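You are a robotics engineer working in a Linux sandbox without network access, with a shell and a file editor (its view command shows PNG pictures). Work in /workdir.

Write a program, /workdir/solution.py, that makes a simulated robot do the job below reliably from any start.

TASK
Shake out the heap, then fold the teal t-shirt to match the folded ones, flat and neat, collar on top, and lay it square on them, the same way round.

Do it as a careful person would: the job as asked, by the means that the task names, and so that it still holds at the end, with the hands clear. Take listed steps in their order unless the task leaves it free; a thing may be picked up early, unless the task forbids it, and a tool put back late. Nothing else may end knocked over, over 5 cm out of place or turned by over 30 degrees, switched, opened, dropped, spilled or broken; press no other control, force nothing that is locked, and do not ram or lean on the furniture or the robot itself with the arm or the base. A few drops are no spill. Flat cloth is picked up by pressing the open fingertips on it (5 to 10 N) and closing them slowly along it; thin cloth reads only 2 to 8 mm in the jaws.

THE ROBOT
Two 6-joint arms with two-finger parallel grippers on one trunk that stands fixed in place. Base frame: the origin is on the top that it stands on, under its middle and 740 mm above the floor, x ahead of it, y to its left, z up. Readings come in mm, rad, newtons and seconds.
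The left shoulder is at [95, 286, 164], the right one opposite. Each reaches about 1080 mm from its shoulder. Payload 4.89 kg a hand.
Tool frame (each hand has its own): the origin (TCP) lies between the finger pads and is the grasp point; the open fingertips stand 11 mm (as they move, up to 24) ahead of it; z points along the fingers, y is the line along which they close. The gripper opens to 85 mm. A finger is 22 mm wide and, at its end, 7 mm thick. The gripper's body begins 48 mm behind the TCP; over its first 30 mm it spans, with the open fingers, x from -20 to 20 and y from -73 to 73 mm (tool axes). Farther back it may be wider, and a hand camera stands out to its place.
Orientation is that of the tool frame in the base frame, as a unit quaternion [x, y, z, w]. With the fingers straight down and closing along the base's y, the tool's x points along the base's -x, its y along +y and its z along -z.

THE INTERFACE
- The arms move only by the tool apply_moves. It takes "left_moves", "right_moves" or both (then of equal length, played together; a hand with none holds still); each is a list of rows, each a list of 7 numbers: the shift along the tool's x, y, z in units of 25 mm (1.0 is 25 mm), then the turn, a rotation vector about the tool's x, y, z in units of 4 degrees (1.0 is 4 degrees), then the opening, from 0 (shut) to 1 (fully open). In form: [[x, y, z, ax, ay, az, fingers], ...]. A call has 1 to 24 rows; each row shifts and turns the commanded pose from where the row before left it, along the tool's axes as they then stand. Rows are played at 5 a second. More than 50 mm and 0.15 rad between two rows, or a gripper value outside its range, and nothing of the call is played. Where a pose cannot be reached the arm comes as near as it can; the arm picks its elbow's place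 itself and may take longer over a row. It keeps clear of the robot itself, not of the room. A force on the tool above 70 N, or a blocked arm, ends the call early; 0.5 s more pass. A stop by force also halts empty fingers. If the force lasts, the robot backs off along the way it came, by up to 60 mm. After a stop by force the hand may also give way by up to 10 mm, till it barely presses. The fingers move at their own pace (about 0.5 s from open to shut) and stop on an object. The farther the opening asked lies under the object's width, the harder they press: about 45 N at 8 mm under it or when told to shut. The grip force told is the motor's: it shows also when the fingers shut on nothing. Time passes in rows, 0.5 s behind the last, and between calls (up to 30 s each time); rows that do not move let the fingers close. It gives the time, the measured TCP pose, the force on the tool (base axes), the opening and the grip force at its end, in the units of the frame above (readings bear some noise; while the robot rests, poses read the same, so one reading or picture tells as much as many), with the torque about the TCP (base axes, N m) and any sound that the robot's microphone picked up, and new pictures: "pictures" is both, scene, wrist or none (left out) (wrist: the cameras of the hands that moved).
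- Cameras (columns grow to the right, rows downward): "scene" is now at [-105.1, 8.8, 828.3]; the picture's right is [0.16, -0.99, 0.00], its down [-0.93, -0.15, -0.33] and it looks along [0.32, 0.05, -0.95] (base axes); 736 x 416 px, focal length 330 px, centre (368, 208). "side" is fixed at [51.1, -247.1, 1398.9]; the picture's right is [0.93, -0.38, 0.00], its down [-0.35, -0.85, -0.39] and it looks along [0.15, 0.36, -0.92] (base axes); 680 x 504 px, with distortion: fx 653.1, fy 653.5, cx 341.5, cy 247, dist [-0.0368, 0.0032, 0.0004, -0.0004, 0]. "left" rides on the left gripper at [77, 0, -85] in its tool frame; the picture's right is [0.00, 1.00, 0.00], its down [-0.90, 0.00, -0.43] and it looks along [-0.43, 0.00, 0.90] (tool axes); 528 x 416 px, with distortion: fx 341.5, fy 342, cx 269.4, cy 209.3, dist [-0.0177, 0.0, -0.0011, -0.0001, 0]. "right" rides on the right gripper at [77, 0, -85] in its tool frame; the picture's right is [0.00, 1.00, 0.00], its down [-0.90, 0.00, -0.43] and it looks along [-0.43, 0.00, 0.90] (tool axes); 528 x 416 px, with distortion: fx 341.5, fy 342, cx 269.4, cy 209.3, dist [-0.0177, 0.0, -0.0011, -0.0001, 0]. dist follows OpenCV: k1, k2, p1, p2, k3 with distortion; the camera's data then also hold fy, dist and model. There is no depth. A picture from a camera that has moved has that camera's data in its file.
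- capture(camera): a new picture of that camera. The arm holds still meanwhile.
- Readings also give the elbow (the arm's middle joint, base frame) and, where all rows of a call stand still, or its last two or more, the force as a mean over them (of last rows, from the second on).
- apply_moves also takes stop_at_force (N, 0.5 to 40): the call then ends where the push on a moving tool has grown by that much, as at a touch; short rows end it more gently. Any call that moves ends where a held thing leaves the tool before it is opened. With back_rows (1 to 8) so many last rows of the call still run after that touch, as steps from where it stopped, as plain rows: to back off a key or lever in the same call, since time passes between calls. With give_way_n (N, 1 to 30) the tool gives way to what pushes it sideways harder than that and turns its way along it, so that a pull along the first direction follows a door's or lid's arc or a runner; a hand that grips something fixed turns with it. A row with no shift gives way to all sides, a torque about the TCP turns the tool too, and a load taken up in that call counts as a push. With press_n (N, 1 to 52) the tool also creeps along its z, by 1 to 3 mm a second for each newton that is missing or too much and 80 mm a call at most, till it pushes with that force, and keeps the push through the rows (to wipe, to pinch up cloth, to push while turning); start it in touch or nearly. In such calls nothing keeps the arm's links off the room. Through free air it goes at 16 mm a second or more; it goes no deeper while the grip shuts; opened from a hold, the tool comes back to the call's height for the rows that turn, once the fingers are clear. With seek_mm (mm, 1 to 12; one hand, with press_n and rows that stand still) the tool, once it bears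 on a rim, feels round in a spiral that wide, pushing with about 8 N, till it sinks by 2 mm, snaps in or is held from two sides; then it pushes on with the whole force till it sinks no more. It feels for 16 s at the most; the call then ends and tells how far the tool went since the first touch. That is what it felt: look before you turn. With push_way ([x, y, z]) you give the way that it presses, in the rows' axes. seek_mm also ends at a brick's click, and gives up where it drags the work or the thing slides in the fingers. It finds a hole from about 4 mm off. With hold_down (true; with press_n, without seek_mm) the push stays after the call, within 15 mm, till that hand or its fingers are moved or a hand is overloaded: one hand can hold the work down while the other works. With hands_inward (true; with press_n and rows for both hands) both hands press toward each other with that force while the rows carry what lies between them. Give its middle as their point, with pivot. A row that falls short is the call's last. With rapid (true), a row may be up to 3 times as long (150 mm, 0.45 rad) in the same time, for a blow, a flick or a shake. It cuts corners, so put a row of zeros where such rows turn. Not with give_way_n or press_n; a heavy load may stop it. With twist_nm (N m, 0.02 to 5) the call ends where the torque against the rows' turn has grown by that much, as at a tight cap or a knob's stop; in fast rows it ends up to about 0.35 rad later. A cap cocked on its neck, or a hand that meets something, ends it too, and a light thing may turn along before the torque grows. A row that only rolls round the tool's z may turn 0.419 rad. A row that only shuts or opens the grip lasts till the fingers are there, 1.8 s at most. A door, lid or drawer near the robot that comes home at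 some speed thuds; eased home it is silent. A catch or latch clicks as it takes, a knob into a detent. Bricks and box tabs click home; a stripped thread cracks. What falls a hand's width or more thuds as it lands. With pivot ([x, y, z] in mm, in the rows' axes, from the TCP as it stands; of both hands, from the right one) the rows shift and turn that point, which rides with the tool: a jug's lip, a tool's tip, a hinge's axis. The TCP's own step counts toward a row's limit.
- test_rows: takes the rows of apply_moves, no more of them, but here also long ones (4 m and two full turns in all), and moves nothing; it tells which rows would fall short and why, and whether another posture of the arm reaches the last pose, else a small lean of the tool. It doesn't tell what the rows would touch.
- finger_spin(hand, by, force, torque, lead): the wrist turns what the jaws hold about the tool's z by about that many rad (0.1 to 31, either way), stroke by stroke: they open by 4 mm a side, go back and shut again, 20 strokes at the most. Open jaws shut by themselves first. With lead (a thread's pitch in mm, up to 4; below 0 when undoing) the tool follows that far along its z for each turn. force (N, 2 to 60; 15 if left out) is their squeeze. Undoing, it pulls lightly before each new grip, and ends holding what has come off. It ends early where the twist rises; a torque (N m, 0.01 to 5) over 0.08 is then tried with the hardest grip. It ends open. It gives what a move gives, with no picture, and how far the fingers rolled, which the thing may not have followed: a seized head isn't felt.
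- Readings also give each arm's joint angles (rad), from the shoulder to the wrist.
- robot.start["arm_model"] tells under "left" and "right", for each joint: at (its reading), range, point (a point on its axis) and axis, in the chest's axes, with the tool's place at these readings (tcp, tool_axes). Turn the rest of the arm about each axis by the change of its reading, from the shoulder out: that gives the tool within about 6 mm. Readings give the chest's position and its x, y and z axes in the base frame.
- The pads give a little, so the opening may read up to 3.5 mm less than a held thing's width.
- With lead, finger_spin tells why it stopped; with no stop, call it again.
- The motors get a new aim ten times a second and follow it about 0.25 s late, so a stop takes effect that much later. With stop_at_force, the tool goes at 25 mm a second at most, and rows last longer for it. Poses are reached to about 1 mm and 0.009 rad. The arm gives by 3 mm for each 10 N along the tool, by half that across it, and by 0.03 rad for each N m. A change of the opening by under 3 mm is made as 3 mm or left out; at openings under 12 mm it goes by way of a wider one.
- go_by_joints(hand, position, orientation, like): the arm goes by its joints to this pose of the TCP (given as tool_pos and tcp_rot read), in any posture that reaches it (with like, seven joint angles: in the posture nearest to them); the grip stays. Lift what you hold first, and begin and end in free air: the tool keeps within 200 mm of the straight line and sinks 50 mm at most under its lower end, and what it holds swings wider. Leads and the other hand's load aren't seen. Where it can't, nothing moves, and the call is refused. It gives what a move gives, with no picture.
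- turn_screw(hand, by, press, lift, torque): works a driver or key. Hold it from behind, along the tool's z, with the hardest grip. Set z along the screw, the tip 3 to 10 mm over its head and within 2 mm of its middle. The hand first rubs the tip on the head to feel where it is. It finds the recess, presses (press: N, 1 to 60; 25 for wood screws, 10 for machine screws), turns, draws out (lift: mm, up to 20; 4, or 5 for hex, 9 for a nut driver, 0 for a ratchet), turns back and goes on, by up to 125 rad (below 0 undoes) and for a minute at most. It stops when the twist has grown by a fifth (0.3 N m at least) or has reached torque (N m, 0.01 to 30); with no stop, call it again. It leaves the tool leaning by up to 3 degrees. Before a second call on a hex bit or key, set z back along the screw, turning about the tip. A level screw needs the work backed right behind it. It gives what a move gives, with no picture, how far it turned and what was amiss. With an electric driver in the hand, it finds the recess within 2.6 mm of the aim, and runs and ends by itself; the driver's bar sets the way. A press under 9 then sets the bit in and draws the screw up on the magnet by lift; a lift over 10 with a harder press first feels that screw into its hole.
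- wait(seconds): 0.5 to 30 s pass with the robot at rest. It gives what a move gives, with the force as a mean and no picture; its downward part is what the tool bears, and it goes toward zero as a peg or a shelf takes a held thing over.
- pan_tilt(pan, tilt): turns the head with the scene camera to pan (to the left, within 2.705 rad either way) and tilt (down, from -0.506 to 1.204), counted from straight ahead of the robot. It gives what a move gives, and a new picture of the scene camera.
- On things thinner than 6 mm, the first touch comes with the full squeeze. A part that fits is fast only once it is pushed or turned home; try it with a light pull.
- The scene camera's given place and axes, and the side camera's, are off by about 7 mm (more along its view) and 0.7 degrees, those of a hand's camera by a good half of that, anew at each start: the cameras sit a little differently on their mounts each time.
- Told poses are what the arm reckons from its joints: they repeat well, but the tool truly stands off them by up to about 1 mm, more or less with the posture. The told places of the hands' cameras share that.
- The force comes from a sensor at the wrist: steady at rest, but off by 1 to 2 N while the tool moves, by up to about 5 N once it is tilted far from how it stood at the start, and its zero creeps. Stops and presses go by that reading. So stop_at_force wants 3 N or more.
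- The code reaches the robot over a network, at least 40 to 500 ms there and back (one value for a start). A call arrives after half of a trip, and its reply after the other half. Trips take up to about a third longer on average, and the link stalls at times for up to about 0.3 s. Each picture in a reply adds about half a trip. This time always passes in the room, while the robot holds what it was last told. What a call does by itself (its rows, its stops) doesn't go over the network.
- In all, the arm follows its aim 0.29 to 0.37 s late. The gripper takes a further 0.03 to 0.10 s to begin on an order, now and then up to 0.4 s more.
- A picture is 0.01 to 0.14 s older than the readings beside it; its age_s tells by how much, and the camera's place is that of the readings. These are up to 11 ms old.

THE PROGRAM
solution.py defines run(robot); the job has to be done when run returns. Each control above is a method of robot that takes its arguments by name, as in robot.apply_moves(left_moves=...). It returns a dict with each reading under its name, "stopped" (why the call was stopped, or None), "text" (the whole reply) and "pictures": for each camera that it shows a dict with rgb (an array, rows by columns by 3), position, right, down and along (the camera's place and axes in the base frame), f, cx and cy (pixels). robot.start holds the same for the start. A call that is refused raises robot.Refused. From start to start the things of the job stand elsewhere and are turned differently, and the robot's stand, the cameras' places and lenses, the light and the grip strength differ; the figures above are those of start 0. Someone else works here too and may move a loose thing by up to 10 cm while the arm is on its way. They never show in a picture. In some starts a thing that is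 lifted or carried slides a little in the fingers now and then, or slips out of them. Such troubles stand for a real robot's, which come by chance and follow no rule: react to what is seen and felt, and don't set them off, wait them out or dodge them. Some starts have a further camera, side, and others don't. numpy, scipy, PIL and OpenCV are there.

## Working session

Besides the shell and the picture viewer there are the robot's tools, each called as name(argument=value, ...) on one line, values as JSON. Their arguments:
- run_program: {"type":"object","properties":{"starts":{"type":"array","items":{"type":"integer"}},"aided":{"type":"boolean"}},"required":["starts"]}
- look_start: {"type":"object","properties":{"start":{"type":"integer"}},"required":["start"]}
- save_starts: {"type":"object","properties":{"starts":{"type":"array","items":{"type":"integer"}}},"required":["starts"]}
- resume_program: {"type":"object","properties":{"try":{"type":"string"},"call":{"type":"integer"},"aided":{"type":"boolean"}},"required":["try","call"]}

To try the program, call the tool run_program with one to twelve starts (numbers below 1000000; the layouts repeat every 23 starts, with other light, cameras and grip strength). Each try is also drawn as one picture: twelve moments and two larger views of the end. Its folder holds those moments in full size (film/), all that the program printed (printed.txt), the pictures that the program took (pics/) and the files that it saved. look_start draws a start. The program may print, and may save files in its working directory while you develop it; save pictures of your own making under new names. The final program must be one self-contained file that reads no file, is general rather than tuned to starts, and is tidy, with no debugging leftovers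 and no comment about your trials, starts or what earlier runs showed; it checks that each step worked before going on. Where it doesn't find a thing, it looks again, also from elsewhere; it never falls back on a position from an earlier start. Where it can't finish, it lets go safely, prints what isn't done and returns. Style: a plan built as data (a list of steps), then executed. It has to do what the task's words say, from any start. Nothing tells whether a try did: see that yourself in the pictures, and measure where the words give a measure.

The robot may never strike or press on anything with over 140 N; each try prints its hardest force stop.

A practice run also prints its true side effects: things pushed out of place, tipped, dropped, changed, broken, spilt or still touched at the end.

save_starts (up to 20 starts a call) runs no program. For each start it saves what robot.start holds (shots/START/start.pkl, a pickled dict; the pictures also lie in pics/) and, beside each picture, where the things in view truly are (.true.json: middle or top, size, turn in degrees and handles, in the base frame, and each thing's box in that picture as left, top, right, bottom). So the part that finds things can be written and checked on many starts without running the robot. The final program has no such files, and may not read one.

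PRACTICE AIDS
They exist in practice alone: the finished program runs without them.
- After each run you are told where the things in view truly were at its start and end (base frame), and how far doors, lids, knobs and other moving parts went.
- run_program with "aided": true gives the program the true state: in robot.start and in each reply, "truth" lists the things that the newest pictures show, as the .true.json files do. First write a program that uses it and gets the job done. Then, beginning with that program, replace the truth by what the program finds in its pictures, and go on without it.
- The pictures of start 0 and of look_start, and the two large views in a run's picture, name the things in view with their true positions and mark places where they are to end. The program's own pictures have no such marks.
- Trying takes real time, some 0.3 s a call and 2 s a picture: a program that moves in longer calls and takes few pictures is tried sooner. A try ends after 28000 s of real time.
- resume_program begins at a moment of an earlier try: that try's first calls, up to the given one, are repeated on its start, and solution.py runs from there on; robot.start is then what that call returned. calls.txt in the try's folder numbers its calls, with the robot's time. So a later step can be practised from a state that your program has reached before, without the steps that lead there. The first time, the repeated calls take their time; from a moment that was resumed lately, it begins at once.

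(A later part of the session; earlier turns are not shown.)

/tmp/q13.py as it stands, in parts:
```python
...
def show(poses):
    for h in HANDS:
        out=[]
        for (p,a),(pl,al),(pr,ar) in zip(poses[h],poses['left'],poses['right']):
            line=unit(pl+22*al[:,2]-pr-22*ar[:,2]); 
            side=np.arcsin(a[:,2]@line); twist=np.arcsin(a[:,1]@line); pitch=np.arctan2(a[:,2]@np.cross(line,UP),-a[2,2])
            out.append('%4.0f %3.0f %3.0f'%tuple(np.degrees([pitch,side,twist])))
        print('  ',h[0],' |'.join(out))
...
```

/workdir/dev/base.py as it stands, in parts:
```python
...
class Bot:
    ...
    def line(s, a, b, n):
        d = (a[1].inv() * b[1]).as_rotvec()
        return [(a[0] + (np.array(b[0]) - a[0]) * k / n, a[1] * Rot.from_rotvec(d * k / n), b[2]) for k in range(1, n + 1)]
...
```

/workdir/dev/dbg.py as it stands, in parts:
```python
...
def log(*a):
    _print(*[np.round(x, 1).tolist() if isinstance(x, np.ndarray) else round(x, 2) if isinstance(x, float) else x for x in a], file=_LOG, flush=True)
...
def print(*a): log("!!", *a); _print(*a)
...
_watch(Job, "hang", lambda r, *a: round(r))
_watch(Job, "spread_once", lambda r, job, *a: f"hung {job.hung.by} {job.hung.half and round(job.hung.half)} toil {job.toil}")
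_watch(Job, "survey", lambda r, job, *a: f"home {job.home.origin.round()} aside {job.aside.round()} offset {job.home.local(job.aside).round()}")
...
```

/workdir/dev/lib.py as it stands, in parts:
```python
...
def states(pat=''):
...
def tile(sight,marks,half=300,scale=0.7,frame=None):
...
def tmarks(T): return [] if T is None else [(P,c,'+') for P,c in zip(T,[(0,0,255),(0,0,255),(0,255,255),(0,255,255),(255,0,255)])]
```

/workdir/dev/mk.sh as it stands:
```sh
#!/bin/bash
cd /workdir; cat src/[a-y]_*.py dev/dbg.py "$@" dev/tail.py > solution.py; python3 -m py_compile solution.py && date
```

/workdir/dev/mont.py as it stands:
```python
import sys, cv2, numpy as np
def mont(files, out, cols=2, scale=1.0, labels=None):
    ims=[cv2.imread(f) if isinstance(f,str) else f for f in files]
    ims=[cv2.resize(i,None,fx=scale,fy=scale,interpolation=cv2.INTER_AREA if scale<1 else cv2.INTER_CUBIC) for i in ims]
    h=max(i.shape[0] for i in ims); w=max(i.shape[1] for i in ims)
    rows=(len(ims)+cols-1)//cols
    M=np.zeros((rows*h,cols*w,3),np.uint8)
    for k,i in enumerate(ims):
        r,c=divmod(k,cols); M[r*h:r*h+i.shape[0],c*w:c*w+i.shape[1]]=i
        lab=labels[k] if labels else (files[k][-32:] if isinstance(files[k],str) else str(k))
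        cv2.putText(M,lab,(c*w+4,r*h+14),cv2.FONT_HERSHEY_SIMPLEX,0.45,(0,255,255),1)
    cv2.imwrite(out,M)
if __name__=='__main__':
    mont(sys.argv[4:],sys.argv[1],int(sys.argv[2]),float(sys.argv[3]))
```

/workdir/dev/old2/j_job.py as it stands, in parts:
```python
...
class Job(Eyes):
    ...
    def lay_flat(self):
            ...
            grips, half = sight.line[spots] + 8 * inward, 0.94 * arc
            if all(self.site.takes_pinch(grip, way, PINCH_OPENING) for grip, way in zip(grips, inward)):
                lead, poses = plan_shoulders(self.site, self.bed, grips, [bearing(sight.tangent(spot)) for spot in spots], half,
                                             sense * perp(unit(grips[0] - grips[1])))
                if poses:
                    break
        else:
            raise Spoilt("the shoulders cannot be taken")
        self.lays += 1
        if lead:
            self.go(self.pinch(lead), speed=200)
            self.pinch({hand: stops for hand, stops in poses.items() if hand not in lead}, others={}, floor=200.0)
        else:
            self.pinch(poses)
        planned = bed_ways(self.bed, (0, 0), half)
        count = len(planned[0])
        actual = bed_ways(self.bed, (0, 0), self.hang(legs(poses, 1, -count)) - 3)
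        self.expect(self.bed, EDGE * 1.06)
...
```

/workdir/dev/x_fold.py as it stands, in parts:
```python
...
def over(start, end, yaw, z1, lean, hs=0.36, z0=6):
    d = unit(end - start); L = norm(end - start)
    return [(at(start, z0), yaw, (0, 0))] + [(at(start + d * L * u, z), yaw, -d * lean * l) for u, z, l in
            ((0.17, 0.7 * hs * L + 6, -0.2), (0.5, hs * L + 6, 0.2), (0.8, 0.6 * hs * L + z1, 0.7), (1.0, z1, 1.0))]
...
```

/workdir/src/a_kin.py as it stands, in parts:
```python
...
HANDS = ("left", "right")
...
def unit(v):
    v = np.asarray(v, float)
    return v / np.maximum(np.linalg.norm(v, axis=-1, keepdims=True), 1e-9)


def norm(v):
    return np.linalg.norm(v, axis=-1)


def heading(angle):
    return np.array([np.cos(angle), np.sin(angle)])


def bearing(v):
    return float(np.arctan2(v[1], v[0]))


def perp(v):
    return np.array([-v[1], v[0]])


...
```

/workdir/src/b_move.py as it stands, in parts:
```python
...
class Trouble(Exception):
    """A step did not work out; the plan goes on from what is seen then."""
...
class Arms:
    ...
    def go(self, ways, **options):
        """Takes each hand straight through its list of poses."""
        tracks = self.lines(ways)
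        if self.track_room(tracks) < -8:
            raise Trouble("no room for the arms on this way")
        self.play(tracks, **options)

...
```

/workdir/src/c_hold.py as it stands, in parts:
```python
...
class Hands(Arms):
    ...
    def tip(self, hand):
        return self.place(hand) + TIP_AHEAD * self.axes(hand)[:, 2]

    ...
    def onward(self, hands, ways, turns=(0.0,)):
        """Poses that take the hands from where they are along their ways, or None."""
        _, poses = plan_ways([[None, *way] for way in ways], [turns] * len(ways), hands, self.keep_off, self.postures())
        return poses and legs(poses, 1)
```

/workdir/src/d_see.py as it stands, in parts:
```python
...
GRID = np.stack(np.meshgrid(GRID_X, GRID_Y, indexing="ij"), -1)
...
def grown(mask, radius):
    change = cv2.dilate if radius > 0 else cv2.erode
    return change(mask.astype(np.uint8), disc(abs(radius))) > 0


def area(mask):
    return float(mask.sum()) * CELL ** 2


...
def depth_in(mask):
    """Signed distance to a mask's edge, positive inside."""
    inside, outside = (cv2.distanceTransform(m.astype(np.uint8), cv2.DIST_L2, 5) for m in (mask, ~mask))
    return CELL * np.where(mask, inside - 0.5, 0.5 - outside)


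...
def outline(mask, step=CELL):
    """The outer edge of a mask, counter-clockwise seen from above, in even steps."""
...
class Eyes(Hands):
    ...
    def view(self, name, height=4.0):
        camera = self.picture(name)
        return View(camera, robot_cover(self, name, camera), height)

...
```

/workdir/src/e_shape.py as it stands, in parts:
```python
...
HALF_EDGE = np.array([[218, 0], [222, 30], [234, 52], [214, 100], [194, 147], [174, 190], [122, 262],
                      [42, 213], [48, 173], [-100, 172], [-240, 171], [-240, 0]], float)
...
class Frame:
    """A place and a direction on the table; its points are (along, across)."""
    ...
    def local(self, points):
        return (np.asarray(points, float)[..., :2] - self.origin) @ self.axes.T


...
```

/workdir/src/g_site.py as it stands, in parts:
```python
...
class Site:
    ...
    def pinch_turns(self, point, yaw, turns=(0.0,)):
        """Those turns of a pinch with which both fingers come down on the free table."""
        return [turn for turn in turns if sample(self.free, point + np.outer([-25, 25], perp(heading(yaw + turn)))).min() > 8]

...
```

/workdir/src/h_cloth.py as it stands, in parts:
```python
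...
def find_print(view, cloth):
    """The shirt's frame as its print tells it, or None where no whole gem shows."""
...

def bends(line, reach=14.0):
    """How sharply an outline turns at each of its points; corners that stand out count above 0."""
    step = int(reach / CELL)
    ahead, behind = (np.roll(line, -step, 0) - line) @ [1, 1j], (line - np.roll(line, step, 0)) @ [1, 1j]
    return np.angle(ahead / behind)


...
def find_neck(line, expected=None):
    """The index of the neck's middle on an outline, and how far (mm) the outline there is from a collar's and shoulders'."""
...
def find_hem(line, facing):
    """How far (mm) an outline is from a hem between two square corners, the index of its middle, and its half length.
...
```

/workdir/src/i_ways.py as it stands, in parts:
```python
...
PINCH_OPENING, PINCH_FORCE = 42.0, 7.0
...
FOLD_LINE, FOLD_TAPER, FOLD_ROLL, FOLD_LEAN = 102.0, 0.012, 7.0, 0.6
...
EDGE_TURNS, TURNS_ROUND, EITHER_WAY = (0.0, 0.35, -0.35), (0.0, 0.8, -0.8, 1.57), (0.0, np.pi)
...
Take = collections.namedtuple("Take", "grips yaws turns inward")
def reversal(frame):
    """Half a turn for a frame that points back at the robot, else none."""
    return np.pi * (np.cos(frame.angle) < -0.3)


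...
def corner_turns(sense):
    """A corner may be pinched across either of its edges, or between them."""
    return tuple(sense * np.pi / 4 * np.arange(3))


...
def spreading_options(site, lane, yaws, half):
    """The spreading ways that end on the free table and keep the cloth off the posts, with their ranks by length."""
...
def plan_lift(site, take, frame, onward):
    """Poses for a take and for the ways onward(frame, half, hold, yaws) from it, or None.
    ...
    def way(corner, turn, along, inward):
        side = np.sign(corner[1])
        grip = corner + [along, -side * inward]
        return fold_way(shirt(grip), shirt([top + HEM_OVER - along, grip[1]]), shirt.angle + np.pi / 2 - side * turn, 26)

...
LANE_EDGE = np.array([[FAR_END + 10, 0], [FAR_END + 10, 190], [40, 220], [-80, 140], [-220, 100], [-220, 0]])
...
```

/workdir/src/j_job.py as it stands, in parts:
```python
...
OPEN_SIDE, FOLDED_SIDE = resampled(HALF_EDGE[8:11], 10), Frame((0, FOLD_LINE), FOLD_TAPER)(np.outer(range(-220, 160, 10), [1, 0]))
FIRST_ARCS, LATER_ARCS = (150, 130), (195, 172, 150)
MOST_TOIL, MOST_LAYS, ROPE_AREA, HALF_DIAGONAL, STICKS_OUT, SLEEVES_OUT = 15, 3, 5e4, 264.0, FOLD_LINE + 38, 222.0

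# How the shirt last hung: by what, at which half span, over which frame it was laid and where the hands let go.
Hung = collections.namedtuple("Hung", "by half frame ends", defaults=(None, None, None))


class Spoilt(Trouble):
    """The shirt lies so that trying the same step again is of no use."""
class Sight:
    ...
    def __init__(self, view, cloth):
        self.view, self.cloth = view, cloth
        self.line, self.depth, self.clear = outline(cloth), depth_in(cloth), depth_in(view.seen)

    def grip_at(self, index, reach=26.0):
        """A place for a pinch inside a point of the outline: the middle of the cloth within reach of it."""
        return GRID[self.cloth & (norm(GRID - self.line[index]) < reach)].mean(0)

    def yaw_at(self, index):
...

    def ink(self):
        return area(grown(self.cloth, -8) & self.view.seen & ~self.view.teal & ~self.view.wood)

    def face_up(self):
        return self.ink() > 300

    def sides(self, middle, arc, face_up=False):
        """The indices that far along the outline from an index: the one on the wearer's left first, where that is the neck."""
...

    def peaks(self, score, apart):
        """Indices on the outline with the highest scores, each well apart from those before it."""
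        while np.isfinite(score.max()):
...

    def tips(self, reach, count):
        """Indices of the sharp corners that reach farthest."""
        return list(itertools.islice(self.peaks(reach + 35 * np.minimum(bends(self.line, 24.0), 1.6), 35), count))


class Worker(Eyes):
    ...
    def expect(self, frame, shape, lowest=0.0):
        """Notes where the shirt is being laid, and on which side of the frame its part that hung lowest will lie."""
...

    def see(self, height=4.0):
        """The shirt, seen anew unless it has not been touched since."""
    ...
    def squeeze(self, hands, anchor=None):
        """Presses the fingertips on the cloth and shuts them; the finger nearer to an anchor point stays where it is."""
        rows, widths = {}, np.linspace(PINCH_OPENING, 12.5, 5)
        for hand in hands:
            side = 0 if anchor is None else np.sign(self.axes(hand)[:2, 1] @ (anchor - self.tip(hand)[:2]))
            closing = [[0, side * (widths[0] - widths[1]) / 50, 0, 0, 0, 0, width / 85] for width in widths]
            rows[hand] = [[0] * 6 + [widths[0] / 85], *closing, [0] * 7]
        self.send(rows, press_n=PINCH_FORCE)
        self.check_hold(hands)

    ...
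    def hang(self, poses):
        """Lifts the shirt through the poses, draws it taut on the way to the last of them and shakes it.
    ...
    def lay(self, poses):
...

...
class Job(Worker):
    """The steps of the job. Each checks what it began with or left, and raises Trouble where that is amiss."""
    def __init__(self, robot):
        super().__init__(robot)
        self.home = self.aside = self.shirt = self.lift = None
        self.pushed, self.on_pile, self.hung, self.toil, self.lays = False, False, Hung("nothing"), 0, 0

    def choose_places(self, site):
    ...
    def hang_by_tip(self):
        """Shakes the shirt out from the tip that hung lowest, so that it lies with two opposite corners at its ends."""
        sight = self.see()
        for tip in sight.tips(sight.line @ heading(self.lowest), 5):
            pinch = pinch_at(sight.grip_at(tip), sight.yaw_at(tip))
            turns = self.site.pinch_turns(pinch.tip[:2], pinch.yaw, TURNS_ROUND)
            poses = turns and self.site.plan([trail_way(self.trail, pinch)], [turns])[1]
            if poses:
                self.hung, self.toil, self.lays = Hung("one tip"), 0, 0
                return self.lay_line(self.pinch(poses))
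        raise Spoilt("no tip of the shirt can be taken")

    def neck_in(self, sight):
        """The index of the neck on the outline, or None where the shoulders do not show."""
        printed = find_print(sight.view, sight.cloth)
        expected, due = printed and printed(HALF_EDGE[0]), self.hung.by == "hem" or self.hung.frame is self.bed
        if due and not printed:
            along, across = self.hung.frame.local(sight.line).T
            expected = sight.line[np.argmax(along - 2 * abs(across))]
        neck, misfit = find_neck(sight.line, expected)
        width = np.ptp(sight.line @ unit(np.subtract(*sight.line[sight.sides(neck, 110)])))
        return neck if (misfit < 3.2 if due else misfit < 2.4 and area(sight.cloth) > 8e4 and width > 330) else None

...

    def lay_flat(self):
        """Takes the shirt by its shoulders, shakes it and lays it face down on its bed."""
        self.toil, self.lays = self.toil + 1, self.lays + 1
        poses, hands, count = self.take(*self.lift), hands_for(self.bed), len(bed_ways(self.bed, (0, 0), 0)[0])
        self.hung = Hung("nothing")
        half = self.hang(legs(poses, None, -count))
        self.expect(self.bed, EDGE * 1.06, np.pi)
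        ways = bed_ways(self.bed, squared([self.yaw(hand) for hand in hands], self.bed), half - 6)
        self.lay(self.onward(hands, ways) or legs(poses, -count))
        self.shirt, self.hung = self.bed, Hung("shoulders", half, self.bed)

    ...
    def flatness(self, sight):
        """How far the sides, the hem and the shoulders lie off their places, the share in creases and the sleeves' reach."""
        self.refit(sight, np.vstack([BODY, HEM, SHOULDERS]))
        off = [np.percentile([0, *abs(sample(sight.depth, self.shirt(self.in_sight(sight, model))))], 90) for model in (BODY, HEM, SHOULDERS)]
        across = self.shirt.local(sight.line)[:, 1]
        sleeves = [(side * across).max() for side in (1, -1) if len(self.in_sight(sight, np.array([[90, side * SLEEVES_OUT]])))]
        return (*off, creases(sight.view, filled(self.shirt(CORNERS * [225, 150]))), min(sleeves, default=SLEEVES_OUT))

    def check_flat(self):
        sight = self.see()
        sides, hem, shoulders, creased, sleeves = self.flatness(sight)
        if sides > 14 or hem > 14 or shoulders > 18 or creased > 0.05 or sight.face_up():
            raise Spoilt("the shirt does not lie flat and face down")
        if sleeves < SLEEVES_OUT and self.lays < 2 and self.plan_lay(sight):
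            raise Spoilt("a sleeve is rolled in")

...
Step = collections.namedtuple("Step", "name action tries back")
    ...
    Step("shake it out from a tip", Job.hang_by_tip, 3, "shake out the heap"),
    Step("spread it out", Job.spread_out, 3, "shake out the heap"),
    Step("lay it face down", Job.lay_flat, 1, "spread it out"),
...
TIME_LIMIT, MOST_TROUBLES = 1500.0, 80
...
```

```bash
cd /workdir; cat > /tmp/q52.py <<'EOF'
exec(open('/workdir/dev/lib.py').read())
rows=[];ims=[];labs=[]
for key,s,d in states():
    if d['where']!='lane' or d['truth'] is None: continue
    lane=d['lane']; T=lane.local(d['truth']); hm=find_hem(s.line,lane.angle)
    if not (T[:2,0].min()>T[2:,0].max()+40 and norm(T[0]-T[1])>230 and d['half']>180): continue
    up=T[1,1]>T[0,1]   # hem far: H1 on the left is face up
    ink=grown(s.cloth,-6)&s.view.seen&~s.view.teal&~s.view.wood; L=lane.local(GRID[ink]); hem=T[:2,0].mean()
    pur=area(ink&s.view.purple)
    rows.append((up,'%-10s up %d h%3d hem%4.1f len %3d ink %4d purple %4d first %s neck at %d'%(key[4:],up,d['half'],hm[0],hem-lane.local(d['ends'])[:,0].mean(),area(ink),pur,len(L) and int(hem-L[:,0].max()),hem-T[4,0]),tile(s,[],frame=lane,scale=1.0,half=240)))
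rows.sort(key=lambda r:r[:2])
for r in rows: print(r[1])
mont([r[2] for r in rows],'/workdir/dev/a.png',8,1,[r[1][:15] for r in rows])
EOF
OMP_NUM_THREADS=1 python3 /tmp/q52.py
```

```text
115#221    up 0 h214 hem 3.4 len 264 ink  164 purple   16 first 237 neck at 158
116#40     up 0 h260 hem-0.3 len 291 ink    0 purple    0 first 0 neck at 137
117#182    up 0 h251 hem 0.9 len 171 ink  316 purple   68 first 141 neck at 61
120#50     up 0 h255 hem-0.5 len 335 ink  296 purple  100 first 181 neck at 154
123#206    up 0 h258 hem 3.3 len 243 ink  492 purple  200 first 117 neck at 77
134#38     up 0 h251 hem 3.4 len 170 ink    0 purple    0 first 0 neck at 229
134#82     up 0 h270 hem 4.1 len 181 ink  836 purple  420 first 201 neck at 159
139#241    up 0 h256 hem 1.4 len 249 ink  204 purple   84 first 154 neck at 63
139#38     up 0 h263 hem 1.7 len 241 ink    0 purple    0 first 0 neck at 81
140#213    up 0 h256 hem 3.7 len 286 ink  332 purple  140 first 283 neck at 186
143#168    up 0 h272 hem 4.5 len 350 ink   88 purple    0 first 265 neck at 143
143#86     up 0 h214 hem 2.2 len 188 ink    4 purple    0 first 224 neck at 135
145#168    up 0 h231 hem 2.1 len 286 ink    0 purple    0 first 0 neck at 173
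147#121    up 0 h213 hem 8.0 len 243 ink   12 purple    0 first 206 neck at 131
148#60     up 0 h253 hem 1.8 len 307 ink    0 purple    0 first 0 neck at 126
153#231    up 0 h222 hem 2.7 len 209 ink    0 purple    0 first 0 neck at 173
155#173    up 0 h251 hem 1.0 len 332 ink    0 purple    0 first 0 neck at 239
160#50     up 0 h252 hem 3.4 len 316 ink    0 purple    0 first 0 neck at 148
115#38     up 1 h257 hem 1.6 len 311 ink    0 purple    0 first 0 neck at 185
117#50     up 1 h223 hem 0.8 len 130 ink    0 purple    0 first 0 neck at 83
118#74     up 1 h218 hem 2.6 len 130 ink    0 purple    0 first 0 neck at 55
120#194    up 1 h268 hem 3.9 len 336 ink   60 purple    0 first 131 neck at 129
123#70     up 1 h256 hem 1.2 len 263 ink 1324 purple  144 first 94 neck at 189
133#228    up 1 h248 hem 1.4 len 284 ink    0 purple    0 first 0 neck at 197
134#170    up 1 h254 hem 1.7 len 140 ink    0 purple    0 first 0 neck at 81
140#125    up 1 h196 hem 5.4 len 254 ink 1992 purple  396 first 175 neck at 218
141#169    up 1 h257 hem 3.0 len 251 ink    0 purple    0 first 0 neck at 82
145#104    up 1 h232 hem 3.7 len 284 ink    0 purple    0 first 0 neck at 136
147#179    up 1 h240 hem 3.0 len 297 ink 1844 purple  792 first 139 neck at 127
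147#71     up 1 h182 hem 0.9 len 317 ink 5404 purple 2200 first 220 neck at 319
152#148    up 1 h242 hem 0.6 len 331 ink 1088 purple    4 first 179 neck at 178
153#127    up 1 h231 hem 5.8 len 210 ink 1648 purple   48 first 103 neck at 149
```

View /workdir/dev/a.png

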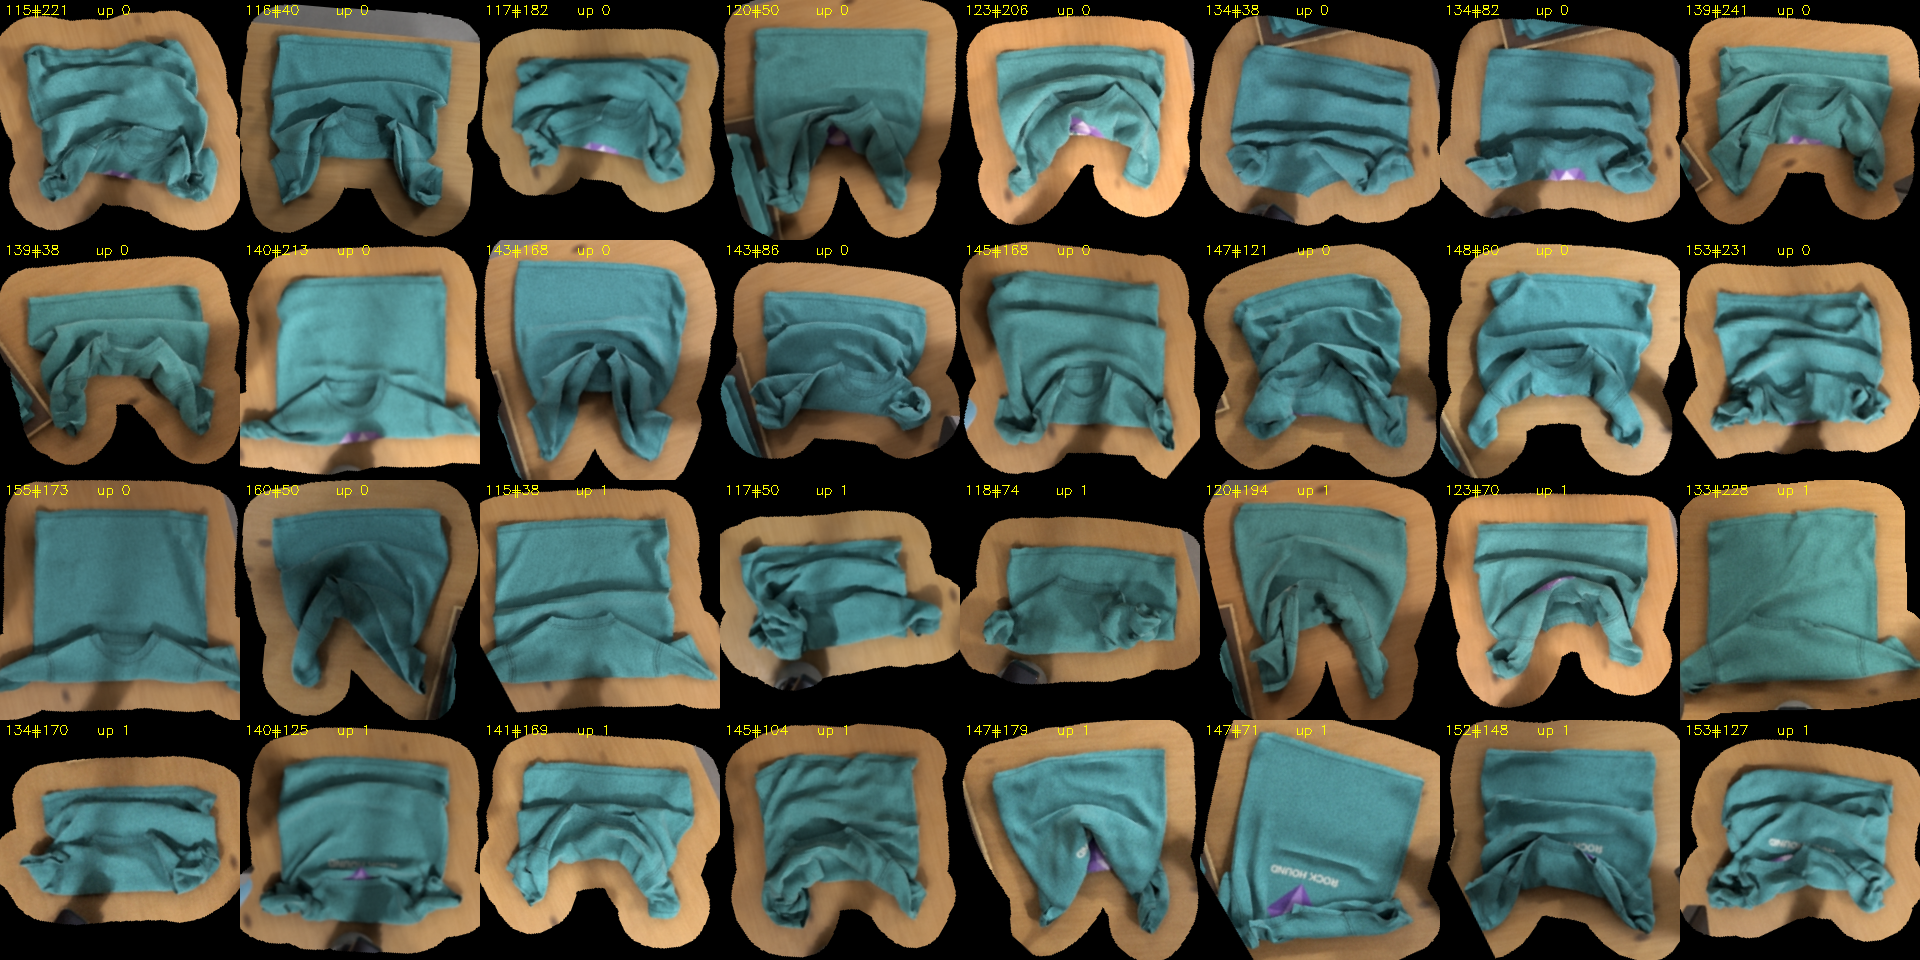

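```bash
cd /workdir; cp -r src dev/old5; grep -h RES runs/025_*/log.txt | sort | cut -c1-80; cat > /tmp/q53.py <<'EOF'
exec(open('/workdir/dev/lib.py').read())
rows=[]
for key,s,d in states():
    if d['where']!='lane' or d['truth'] is None: continue
    lane=d['lane']; T=lane.local(d['truth']); hm=find_hem(s.line,lane.angle)
    if not (T[:2,0].min()>T[2:,0].max()+40 and norm(T[0]-T[1])>230 and d['half']>180): continue
    up=T[1,1]>T[0,1]; v=s.view
    ink=s.cloth&v.seen&~v.teal&~v.wood
    sm=cv2.GaussianBlur(v.rgb.astype(np.float32),(0,0),0.5)+6; g,b=np.log(sm[...,1]/sm[...,0]),np.log(sm[...,2]/sm[...,1])
    near=grown(s.cloth,6)&v.seen
    rows.append((up,'%-10s up %d  in20 %4d in30 %4d purple %4d weak %4d weaker %4d'%(key[4:],up,area(ink&(s.depth>20)),area(ink&(s.depth>30)),area(v.purple&near),area(near&(b>0.15)&(g<0.05)),area(near&(b-g>0.05)&(b>0.05)))))
for r in sorted(rows): print(r[1])
EOF
OMP_NUM_THREADS=1 python3 /tmp/q53.py
```

```text
RES A [3.2] 16.5 7.0 11.6 6.1
RES A [7.3] 1.4 7.2 4.8 6.5
RES A [7.3] 16.1 7.3 14.4 6.5
RES A [7.4] 18.2 6.8 12.8 4.4
RES C [3.0] 9.0 7.3 7.8 4.3
RES C [3.1] 15.8 9.0 13.9 8.0
RES C [3.8] 18.8 7.4 12.9 4.3
RES C [7.5] 18.5 6.6 12.6 5.2
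RES E [1.9, 3.1] 16.4 9.8 14.2 7.5
RES E [2.3, 8.3] 16.1 10.9 14.7 6.4
RES E [3.0, 4.2] 17.7 8.1 13.1 6.8
RES E [3.1, 4.7] 2.2 6.3 5.8 4.3
RES F [2.3] 23.2 7.5 13.6 8.4
RES F [2.9] 15.5 8.2 12.0 8.8
RES F [3.1] 10.4 7.3 9.5 3.2
RES F [3.3] 2.4 7.6 5.9 4.4
RES G [2.3] 13.7 7.9 11.4 8.0
RES G [6.0] 15.0 6.7 11.8 6.8
RES G [6.0] 7.8 6.7 8.5 4.9
RES G [6.2] 11.8 6.4 9.3 6.4
RES H [6.9] 17.1 6.5 13.5 7.5
RES H [7.3] 16.6 7.2 12.2 7.2
RES H [7.4] 16.2 6.5 15.5 7.5
RES H [7.9] 1.7 7.8 4.9 6.0
115#221    up 0  in20    0 in30    0 purple  192 weak  456 weaker  568
116#40     up 0  in20    0 in30    0 purple    0 weak    0 weaker    0
117#182    up 0  in20    0 in30    0 purple  340 weak  672 weaker  868
120#50     up 0  in20    0 in30    0 purple  380 weak  752 weaker  968
123#206    up 0  in20   12 in30    0 purple  564 weak  960 weaker 1184
134#38     up 0  in20    0 in30    0 purple    0 weak    0 weaker    0
134#82     up 0  in20   16 in30    0 purple  844 weak 1208 weaker 1480
139#241    up 0  in20    0 in30    0 purple  292 weak  628 weaker  776
139#38     up 0  in20    0 in30    0 purple    0 weak    0 weaker    0
140#213    up 0  in20    0 in30    0 purple  496 weak  948 weaker 1128
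143#168    up 0  in20   44 in30    0 purple    0 weak    0 weaker    0
143#86     up 0  in20    0 in30    0 purple    0 weak    0 weaker    0
145#168    up 0  in20    0 in30    0 purple    0 weak    0 weaker    0
147#121    up 0  in20    0 in30    0 purple    0 weak   12 weaker   96
148#60     up 0  in20    0 in30    0 purple    0 weak    0 weaker   32
153#231    up 0  in20    0 in30    0 purple    0 weak   28 weaker  128
155#173    up 0  in20    0 in30    0 purple    0 weak    0 weaker    0
160#50     up 0  in20    0 in30    0 purple    0 weak    0 weaker    0
115#38     up 1  in20    0 in30    0 purple    0 weak    0 weaker    0
117#50     up 1  in20    0 in30    0 purple    0 weak    0 weaker    0
118#74     up 1  in20    0 in30    0 purple    0 weak    0 weaker    0
120#194    up 1  in20   60 in30   60 purple    0 weak    0 weaker    0
123#70     up 1  in20 1324 in30 1280 purple  144 weak  640 weaker  748
133#228    up 1  in20    0 in30    0 purple    0 weak    0 weaker    0
134#170    up 1  in20    0 in30    0 purple    0 weak    0 weaker    0
140#125    up 1  in20 1992 in30 1992 purple  396 weak  556 weaker  692
141#169    up 1  in20    0 in30    0 purple    0 weak    0 weaker    0
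145#104    up 1  in20    0 in30    0 purple    0 weak    0 weaker    0
147#179    up 1  in20 1048 in30  704 purple 1108 weak 1456 weaker 1712
147#71     up 1  in20 5404 in30 5404 purple 2200 weak 2476 weaker 2800
152#148    up 1  in20 1088 in30 1088 purple    4 weak   44 weaker  104
153#127    up 1  in20 1648 in30 1648 purple   48 weak  124 weaker  328
```

```bash
cd /workdir; python3 - <<'EOF'
import re
p='src/j_job.py'; s=open(p).read()
def rep(a,b,cnt=1):
    global s
    assert s.count(a)>=1,a
    s=s.replace(a,b,cnt)
rep('''FIRST_ARCS, LATER_ARCS = (150, 130), (195, 172, 150)
MOST_TOIL, MOST_LAYS, ROPE_AREA, HALF_DIAGONAL, STICKS_OUT, SLEEVES_OUT = 15, 3, 5e4, 264.0, FOLD_LINE + 38, 222.0

# How the shirt last hung: by what, at which half span, over which frame it was laid and where the hands let go.
Hung = collections.namedtuple("Hung", "by half frame ends", defaults=(None, None, None))
''','''STICKS_OUT, SLEEVES_OUT = FOLD_LINE + 38, 188.0
MOST_GUESSES, MOST_LAYS, ROPE_AREA = 5, 3, 5e4

# How far from the neck, along the edge, the shoulders are taken: to spread the shirt, to lay it on its bed,
# and to do that again where the collar has flopped over.
WIDE_ARCS, LAY_ARCS, NARROW_ARCS = (235, 210, 185, 150), (180, 165, 195, 150), (160, 145, 130)
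# Half spans of the hanging shirt: held by its hem, and the least when held by a side or across.
HEM_HALVES, SIDE_HALF, ACROSS_HALF = (133.0, 193.0), 176.0, 205.0
# The distances between two corners that suit the top edge from the neck to a sleeve's end.
SLEEVE_TOP = (226.0, 265.0)

# How the shirt last hung: by what, whether it was laid face up (None if not known), at which half span,
# over which frame it was laid and where the left and the right hand let go.
Hung = collections.namedtuple("Hung", "by face_up half frame ends", defaults=(None, None, None, None))
''')
rep('''    def ink(self):
        return area(grown(self.cloth, -8) & self.view.seen & ~self.view.teal & ~self.view.wood)

    def face_up(self):
        return self.ink() > 300
''','''    def face_up(self, rim_width=8.0):
        """Whether some of the print shows, leaving a rim out."""
        return area((self.depth > rim_width) & self.view.seen & ~self.view.teal & ~self.view.wood) > 300
''')
rep('''        return list(itertools.islice(self.peaks(reach + 35 * np.minimum(bends(self.line, 24.0), 1.6), 35), count))
''','''        return list(itertools.islice(self.peaks(reach + 35 * np.minimum(self.bends, 1.6), 35), count))
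''')
rep('''        self.line, self.depth, self.clear = outline(cloth), depth_in(cloth), depth_in(view.seen)
''','''        self.line, self.depth, self.clear = outline(cloth), depth_in(cloth), depth_in(view.seen)
        self.bends = bends(self.line)
''')
rep('''        rows, widths = {}, np.linspace(PINCH_OPENING, 12.5, 5)
''','''        rows, widths = {}, np.linspace(PINCH_OPENING, 20.0, 4) if anchor is None else np.linspace(PINCH_OPENING, 12.5, 5)
''')
rep('''        self.pushed, self.on_pile, self.hung, self.toil, self.lays = False, False, Hung("nothing"), 0, 0
''','''        self.pushed, self.on_pile, self.hung, self.guesses, self.lays, self.arcs = False, False, Hung("nothing"), 0, 0, LAY_ARCS
''')
rep('''self.hung, self.toil, self.lays = Hung("one tip"), 0, 0''','''self.hung, self.guesses, self.lays = Hung("one tip"), 0, 0''')
a=s.index('    def neck_in(self, sight):'); b=s.index('    def lay_flat(self):')
s=s[:a]+'''    def far_peak(self, sight):
        """The index of the point of the outline that lies farthest ahead in the middle of where the shirt was laid."""
        along, across = self.hung.frame.local(sight.line).T
        return int(np.argmax(along - 2 * abs(across)))

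    def neck_in(self, sight):
        """The index of the neck on the outline, or None where the shoulders do not show."""
        printed, due = find_print(sight.view, sight.cloth), self.hung.by == "hem" or self.hung.frame is self.bed
        neck, misfit = find_neck(sight.line, printed(HALF_EDGE[0]) if printed else sight.line[self.far_peak(sight)] if due else None)
        width = np.ptp(sight.line @ unit(np.subtract(*sight.line[sight.sides(neck, 110)])))
        return neck if (misfit < 3.2 if due else misfit < 2.4 and area(sight.cloth) > 8e4 and width > 330) else None

    def shoulder_takes(self, sight, neck, arcs, order=1):
        """Takes on both sides of the neck; with order 1 the wearer's left one comes first."""
        for arc in () if neck is None else arcs:
            spots = sight.sides(neck, order * arc, sight.face_up())
            yaws = [sight.yaw_at(spot) for spot in spots]
            grips = sight.line[spots] + 8 * np.array([perp(heading(yaw)) for yaw in yaws])
            turns = [self.site.pinch_turns(grip, yaw, EDGE_TURNS) for grip, yaw in zip(grips, yaws)]
            if all(turns):
                yield Take(grips, yaws, turns, None)

    def wide_takes(self, sight, neck):
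        """Takes at the sleeves on both sides of the neck, each with how the shirt will then lie."""
        for arc, order in itertools.product(WIDE_ARCS, (1, -1)):
            for take in self.shoulder_takes(sight, neck, [arc], order):
                yield Hung("shoulders", order > 0), take

    def hem_takes(self, sight):
        """Takes at the hem's corners, if it shows: first the one that will leave the shirt with the right face up for its bed."""
        misfit, middle, half = find_hem(sight.line, self.lowest)
        if misfit > {"shoulders": 11.0, "sleeves": 6.5}.get(self.hung.by, 5.0):
            return
        yaw = bearing(sight.line[(middle + 50) % len(sight.line)] - sight.line[middle - 50])
        face_up, turned = self.hung.face_up, bool(reversal(self.bed))
        if face_up is None:
            flap_shows_gem = area(sight.view.purple & grown(sight.cloth, 6)) > 100
            face_up = sight.face_up(20.0) or not (flap_shows_gem or turned)
        grips = np.array([sight.grip_at(index) for index in sight.sides(middle, -half, face_up != turned)])
        for order, inward in ((1, perp(heading(yaw))), (-1, None)):
            turns = [self.site.pinch_turns(grip, yaw, corner_turns(-np.sign((grip - grips.mean(0)) @ heading(yaw)))) for grip in grips[::order]]
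            if all(turns):
                yield Hung("hem"), Take(grips[::order], [yaw, yaw], turns, inward)

    def tip_takes(self, sight, by, firsts, seconds):
        """Takes at two tips, one from each list of indices."""
        left = perp(heading(self.lane.angle / 2))
        for _, *pair in sorted((i + j, first, second) for i, first in enumerate(firsts) for j, second in enumerate(seconds)):
            pair.sort(key=lambda index: -sight.line[index] @ left)
            grips, yaws = np.array([sight.grip_at(index, 30) for index in pair]), [sight.yaw_at(index) for index in pair]
            turns = [self.site.pinch_turns(grip, yaw, TURNS_ROUND) for grip, yaw in zip(grips, yaws)]
            if all(turns) and norm(grips[0] - grips[1]) > 130:
                yield Hung(by), Take(grips, yaws, turns, None)
                if unit(grips[0] - grips[1]) @ left < 0.5:
                    yield Hung(by), Take(grips[::-1], yaws[::-1], turns[::-1], None)

    def guessed_takes(self, sight):
        """Takes for a shirt that shows neither neck nor hem, by the span at which it hung and by the shape of what hung lowest."""
        along, across = Frame((0, 0), self.lowest).local(sight.line).T
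        lowest = sight.tips(along, 3)
        if self.hung.ends is not None:
            corners = [sight.tips(along + 0.7 * side * across, 2) for side in (1, -1)]
            best = [tips[0] for tips in corners]
            apart, sharp = norm(np.subtract(*sight.line[best])), sight.bends[best].min() > 0.9
            if self.hung.half > ACROSS_HALF and (apart > SLEEVE_TOP[1] or (sharp and apart < SLEEVE_TOP[0])):
                yield from self.tip_takes(sight, "corners", *corners)
            # From a sleeve's tip the edge runs straighter and flatter toward the other sleeve than toward the armpit.
            straighter = -np.diff(norm(sight.line[sight.sides(lowest[0], 160)] - sight.line[lowest[0]]))[0]
            flatter = -np.diff(along[sight.sides(lowest[0], 130)])[0]
            if self.hung.half < SIDE_HALF and (abs(straighter) < 15 or sight.bends[lowest[0]] < 1.05):
                yield from self.wide_takes(sight, self.far_peak(sight))
            held = self.hung.ends[int(straighter + 0.25 * flatter < 0)]
            yield from self.tip_takes(sight, "sleeves", lowest[:2], sight.tips(-norm(sight.line - held), 3))
        for low in lowest:
            yield from self.tip_takes(sight, "ends", [low], sight.tips(norm(sight.line - sight.line[low]), 4))

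    def takes(self, sight):
        """All takes for spreading the shirt, the most promising first, each with how it will then hang."""
        yield from self.hem_takes(sight)
        yield from self.wide_takes(sight, self.neck_in(sight))
        self.guesses += 1
        if self.guesses <= MOST_GUESSES and (self.hung.ends is None or area(sight.cloth) > ROPE_AREA):
            yield from self.guessed_takes(sight)

    def spread_once(self, sight):
        """Takes the shirt with both hands, stretches it, shakes it and spreads it on the lane."""
        for hung, take in self.takes(sight):
            lift = plan_lift(self.site, take, self.lane, lane_ways)
            if lift:
                break
        else:
            raise Spoilt("the shirt is still tangled")
        poses = self.take(*lift)
        self.hung, self.lays = Hung("nothing"), 0
        half = self.hang(poses)
        if hung.by in ("hem", "corners"):
            hung = Hung("hem" if HEM_HALVES[0] < half < HEM_HALVES[1] else "corners")
        for share, turns in ((1.0, TURNS_ROUND[:3]), (0.8, TURNS_ROUND[:3]), (0.7, (1.5, -1.5, 2.4, -2.4, 0.0))):
            for _, ways in spreading_options(self.site, self.lane, [self.yaw(hand) for hand in HANDS], share * (half - 8)):
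                poses = self.onward(HANDS, ways, turns)
                if poses:
                    self.expect(self.lane, np.vstack([LANE_EDGE, LANE_EDGE[::-1] * [1, -1]]) * [1.12, 1.25])
                    self.lay(poses)
                    self.hung = hung._replace(half=half, frame=self.lane, ends=np.array([way[-2].tip[:2] for way in ways]))
                    return
        raise Trouble("the arms have no room to spread the shirt")

    def plan_lay(self, sight):
        """Plans the lift by the shoulders that leads onto the bed, and tells whether there is one."""
        takes = self.shoulder_takes(sight, self.neck_in(sight), self.arcs if self.lays < MOST_LAYS else ())
        self.lift = next((lift for lift in (plan_lift(self.site, take, self.bed, shoulder_ways) for take in takes) if lift), None)
        return self.lift is not None

    def spread_out(self):
        """Goes from corners to corners until the shoulders can be taken."""
        while not self.plan_lay(self.see()):
            if self.now["clock"] > TIME_LIMIT:
                raise Trouble("the time is up")
            self.spread_once(self.see())

'''+s[b:]
rep('''        self.toil, self.lays = self.toil + 1, self.lays + 1
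''','''        self.lays += 1
''')
rep('''Hung("shoulders", half, self.bed)''','''Hung("shoulders", False, half, self.bed)''')
rep('''        if sides > 14 or hem > 14''','''        self.arcs = NARROW_ARCS if shoulders > 18 else LAY_ARCS
        if sides > 14 or hem > 14''')
rep('''        if sleeves < SLEEVES_OUT and self.lays < 2 and self.plan_lay(sight):
            raise Spoilt("a sleeve is rolled in")''','''        if sleeves < SLEEVES_OUT and self.plan_lay(sight):
            raise Spoilt("a sleeve lies under the body")''')
rep('''[[90, side * SLEEVES_OUT]]''','''[[90, side * (SLEEVES_OUT + 10)]]''')
rep('''Step("spread it out", Job.spread_out, 3, "shake out the heap")''','''Step("spread it out", Job.spread_out, 3, "shake it out from a tip")''')
open(p,'w').write(s)
p='src/h_cloth.py'; s=open(p).read()
rep('def bends(line, reach=14.0):','def bends(line, reach=24.0):')
open(p,'w').write(s)
p='dev/dbg.py'; s=open(p).read()
rep('toil {job.toil}','guesses {job.guesses}')
open(p,'w').write(s)
EOF
grep -n "bends(\|\.ink()\|toil" src/*.py
```

```text
src/h_cloth.py:24:def bends(line, reach=24.0):
src/j_job.py:36:        self.bends = bends(self.line)
```

```bash
cd /workdir; cat > /tmp/q54.py <<'EOF'
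exec(open('/workdir/dev/lib.py').read())
def cls(P,T):
    d=norm(T[:,:2]-P)-[0,0,25,25,10]; k=int(np.argmin(d)); return 'HHSSN'[k] if d[k]<45 else '-'
class S:
    def pinch_turns(s,p,y,t): return t
ims=[];labs=[]; tally=collections.Counter(); rows=[]
for key,s,d in states():
    if d['where']!='lane' or d['truth'] is None: continue
    lane=d['lane']; T=lane.local(d['truth']); E=lane.local(d['ends']); held=''.join(sorted(cls(e,d['truth']) for e in d['ends']))
    j=Job.__new__(Job); j.site=S(); j.lane=lane; j.bed=d['bed']; j.lowest=lane.angle; j.guesses=0
    by='hem' if T[:2,0].max()<T[2:,0].min() and 133<d['half']<193 and abs(T[0,1]-T[1,1])>100 else 'shoulders' if d['by']=='shoulders' else 'sleeves' if d['half']>205 else 'corners'
    j.hung=Hung(by,None,d['half'],lane,d['ends']); nk=j.neck_in(s)
    hung,take=next(j.takes(s),(Hung('restart'),None))
    c=''.join(sorted(cls(g,d['truth']) for g in take.grips)) if take else ''
    kind=hung.by+('?' if j.guesses else '!'); tally[kind,c]+=1
    rows.append((kind,tile(s,tmarks(d['truth'])+([(g,(255,255,255),'o') for g in take.grips] if take else []),frame=lane,scale=0.55),'%s %d %s'%(key[4:],d['half'],kind[:3]+kind[-1])))
for k in sorted(tally): print(k,tally[k])
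rows=[r for r in sorted(rows,key=lambda r:r[0]) if r[0] in sys.argv[1:]]
mont([r[1] for r in rows],'/workdir/dev/a.png',11,1,[r[2] for r in rows])
EOF
OMP_NUM_THREADS=1 python3 /tmp/q54.py 'corners?' 'shoulders?' 'sleeves?' 'ends?' 'shoulders!'
```

```text
('corners?', '-H') 1
('corners?', '-S') 10
('corners?', 'HH') 1
('corners?', 'HN') 1
('corners?', 'HS') 13
('corners?', 'NS') 1
('hem!', '--') 1
('hem!', '-S') 2
('hem!', 'HH') 45
('hem!', 'HS') 4
('restart?', '') 17
('shoulders!', '-S') 4
('shoulders!', 'HS') 1
('shoulders!', 'SS') 38
('shoulders?', '--') 2
('shoulders?', '-H') 1
('shoulders?', '-S') 5
('shoulders?', 'HS') 2
('shoulders?', 'SS') 7
('sleeves?', '--') 1
('sleeves?', '-N') 4
('sleeves?', '-S') 6
('sleeves?', 'HN') 2
('sleeves?', 'HS') 3
('sleeves?', 'SS') 30
```

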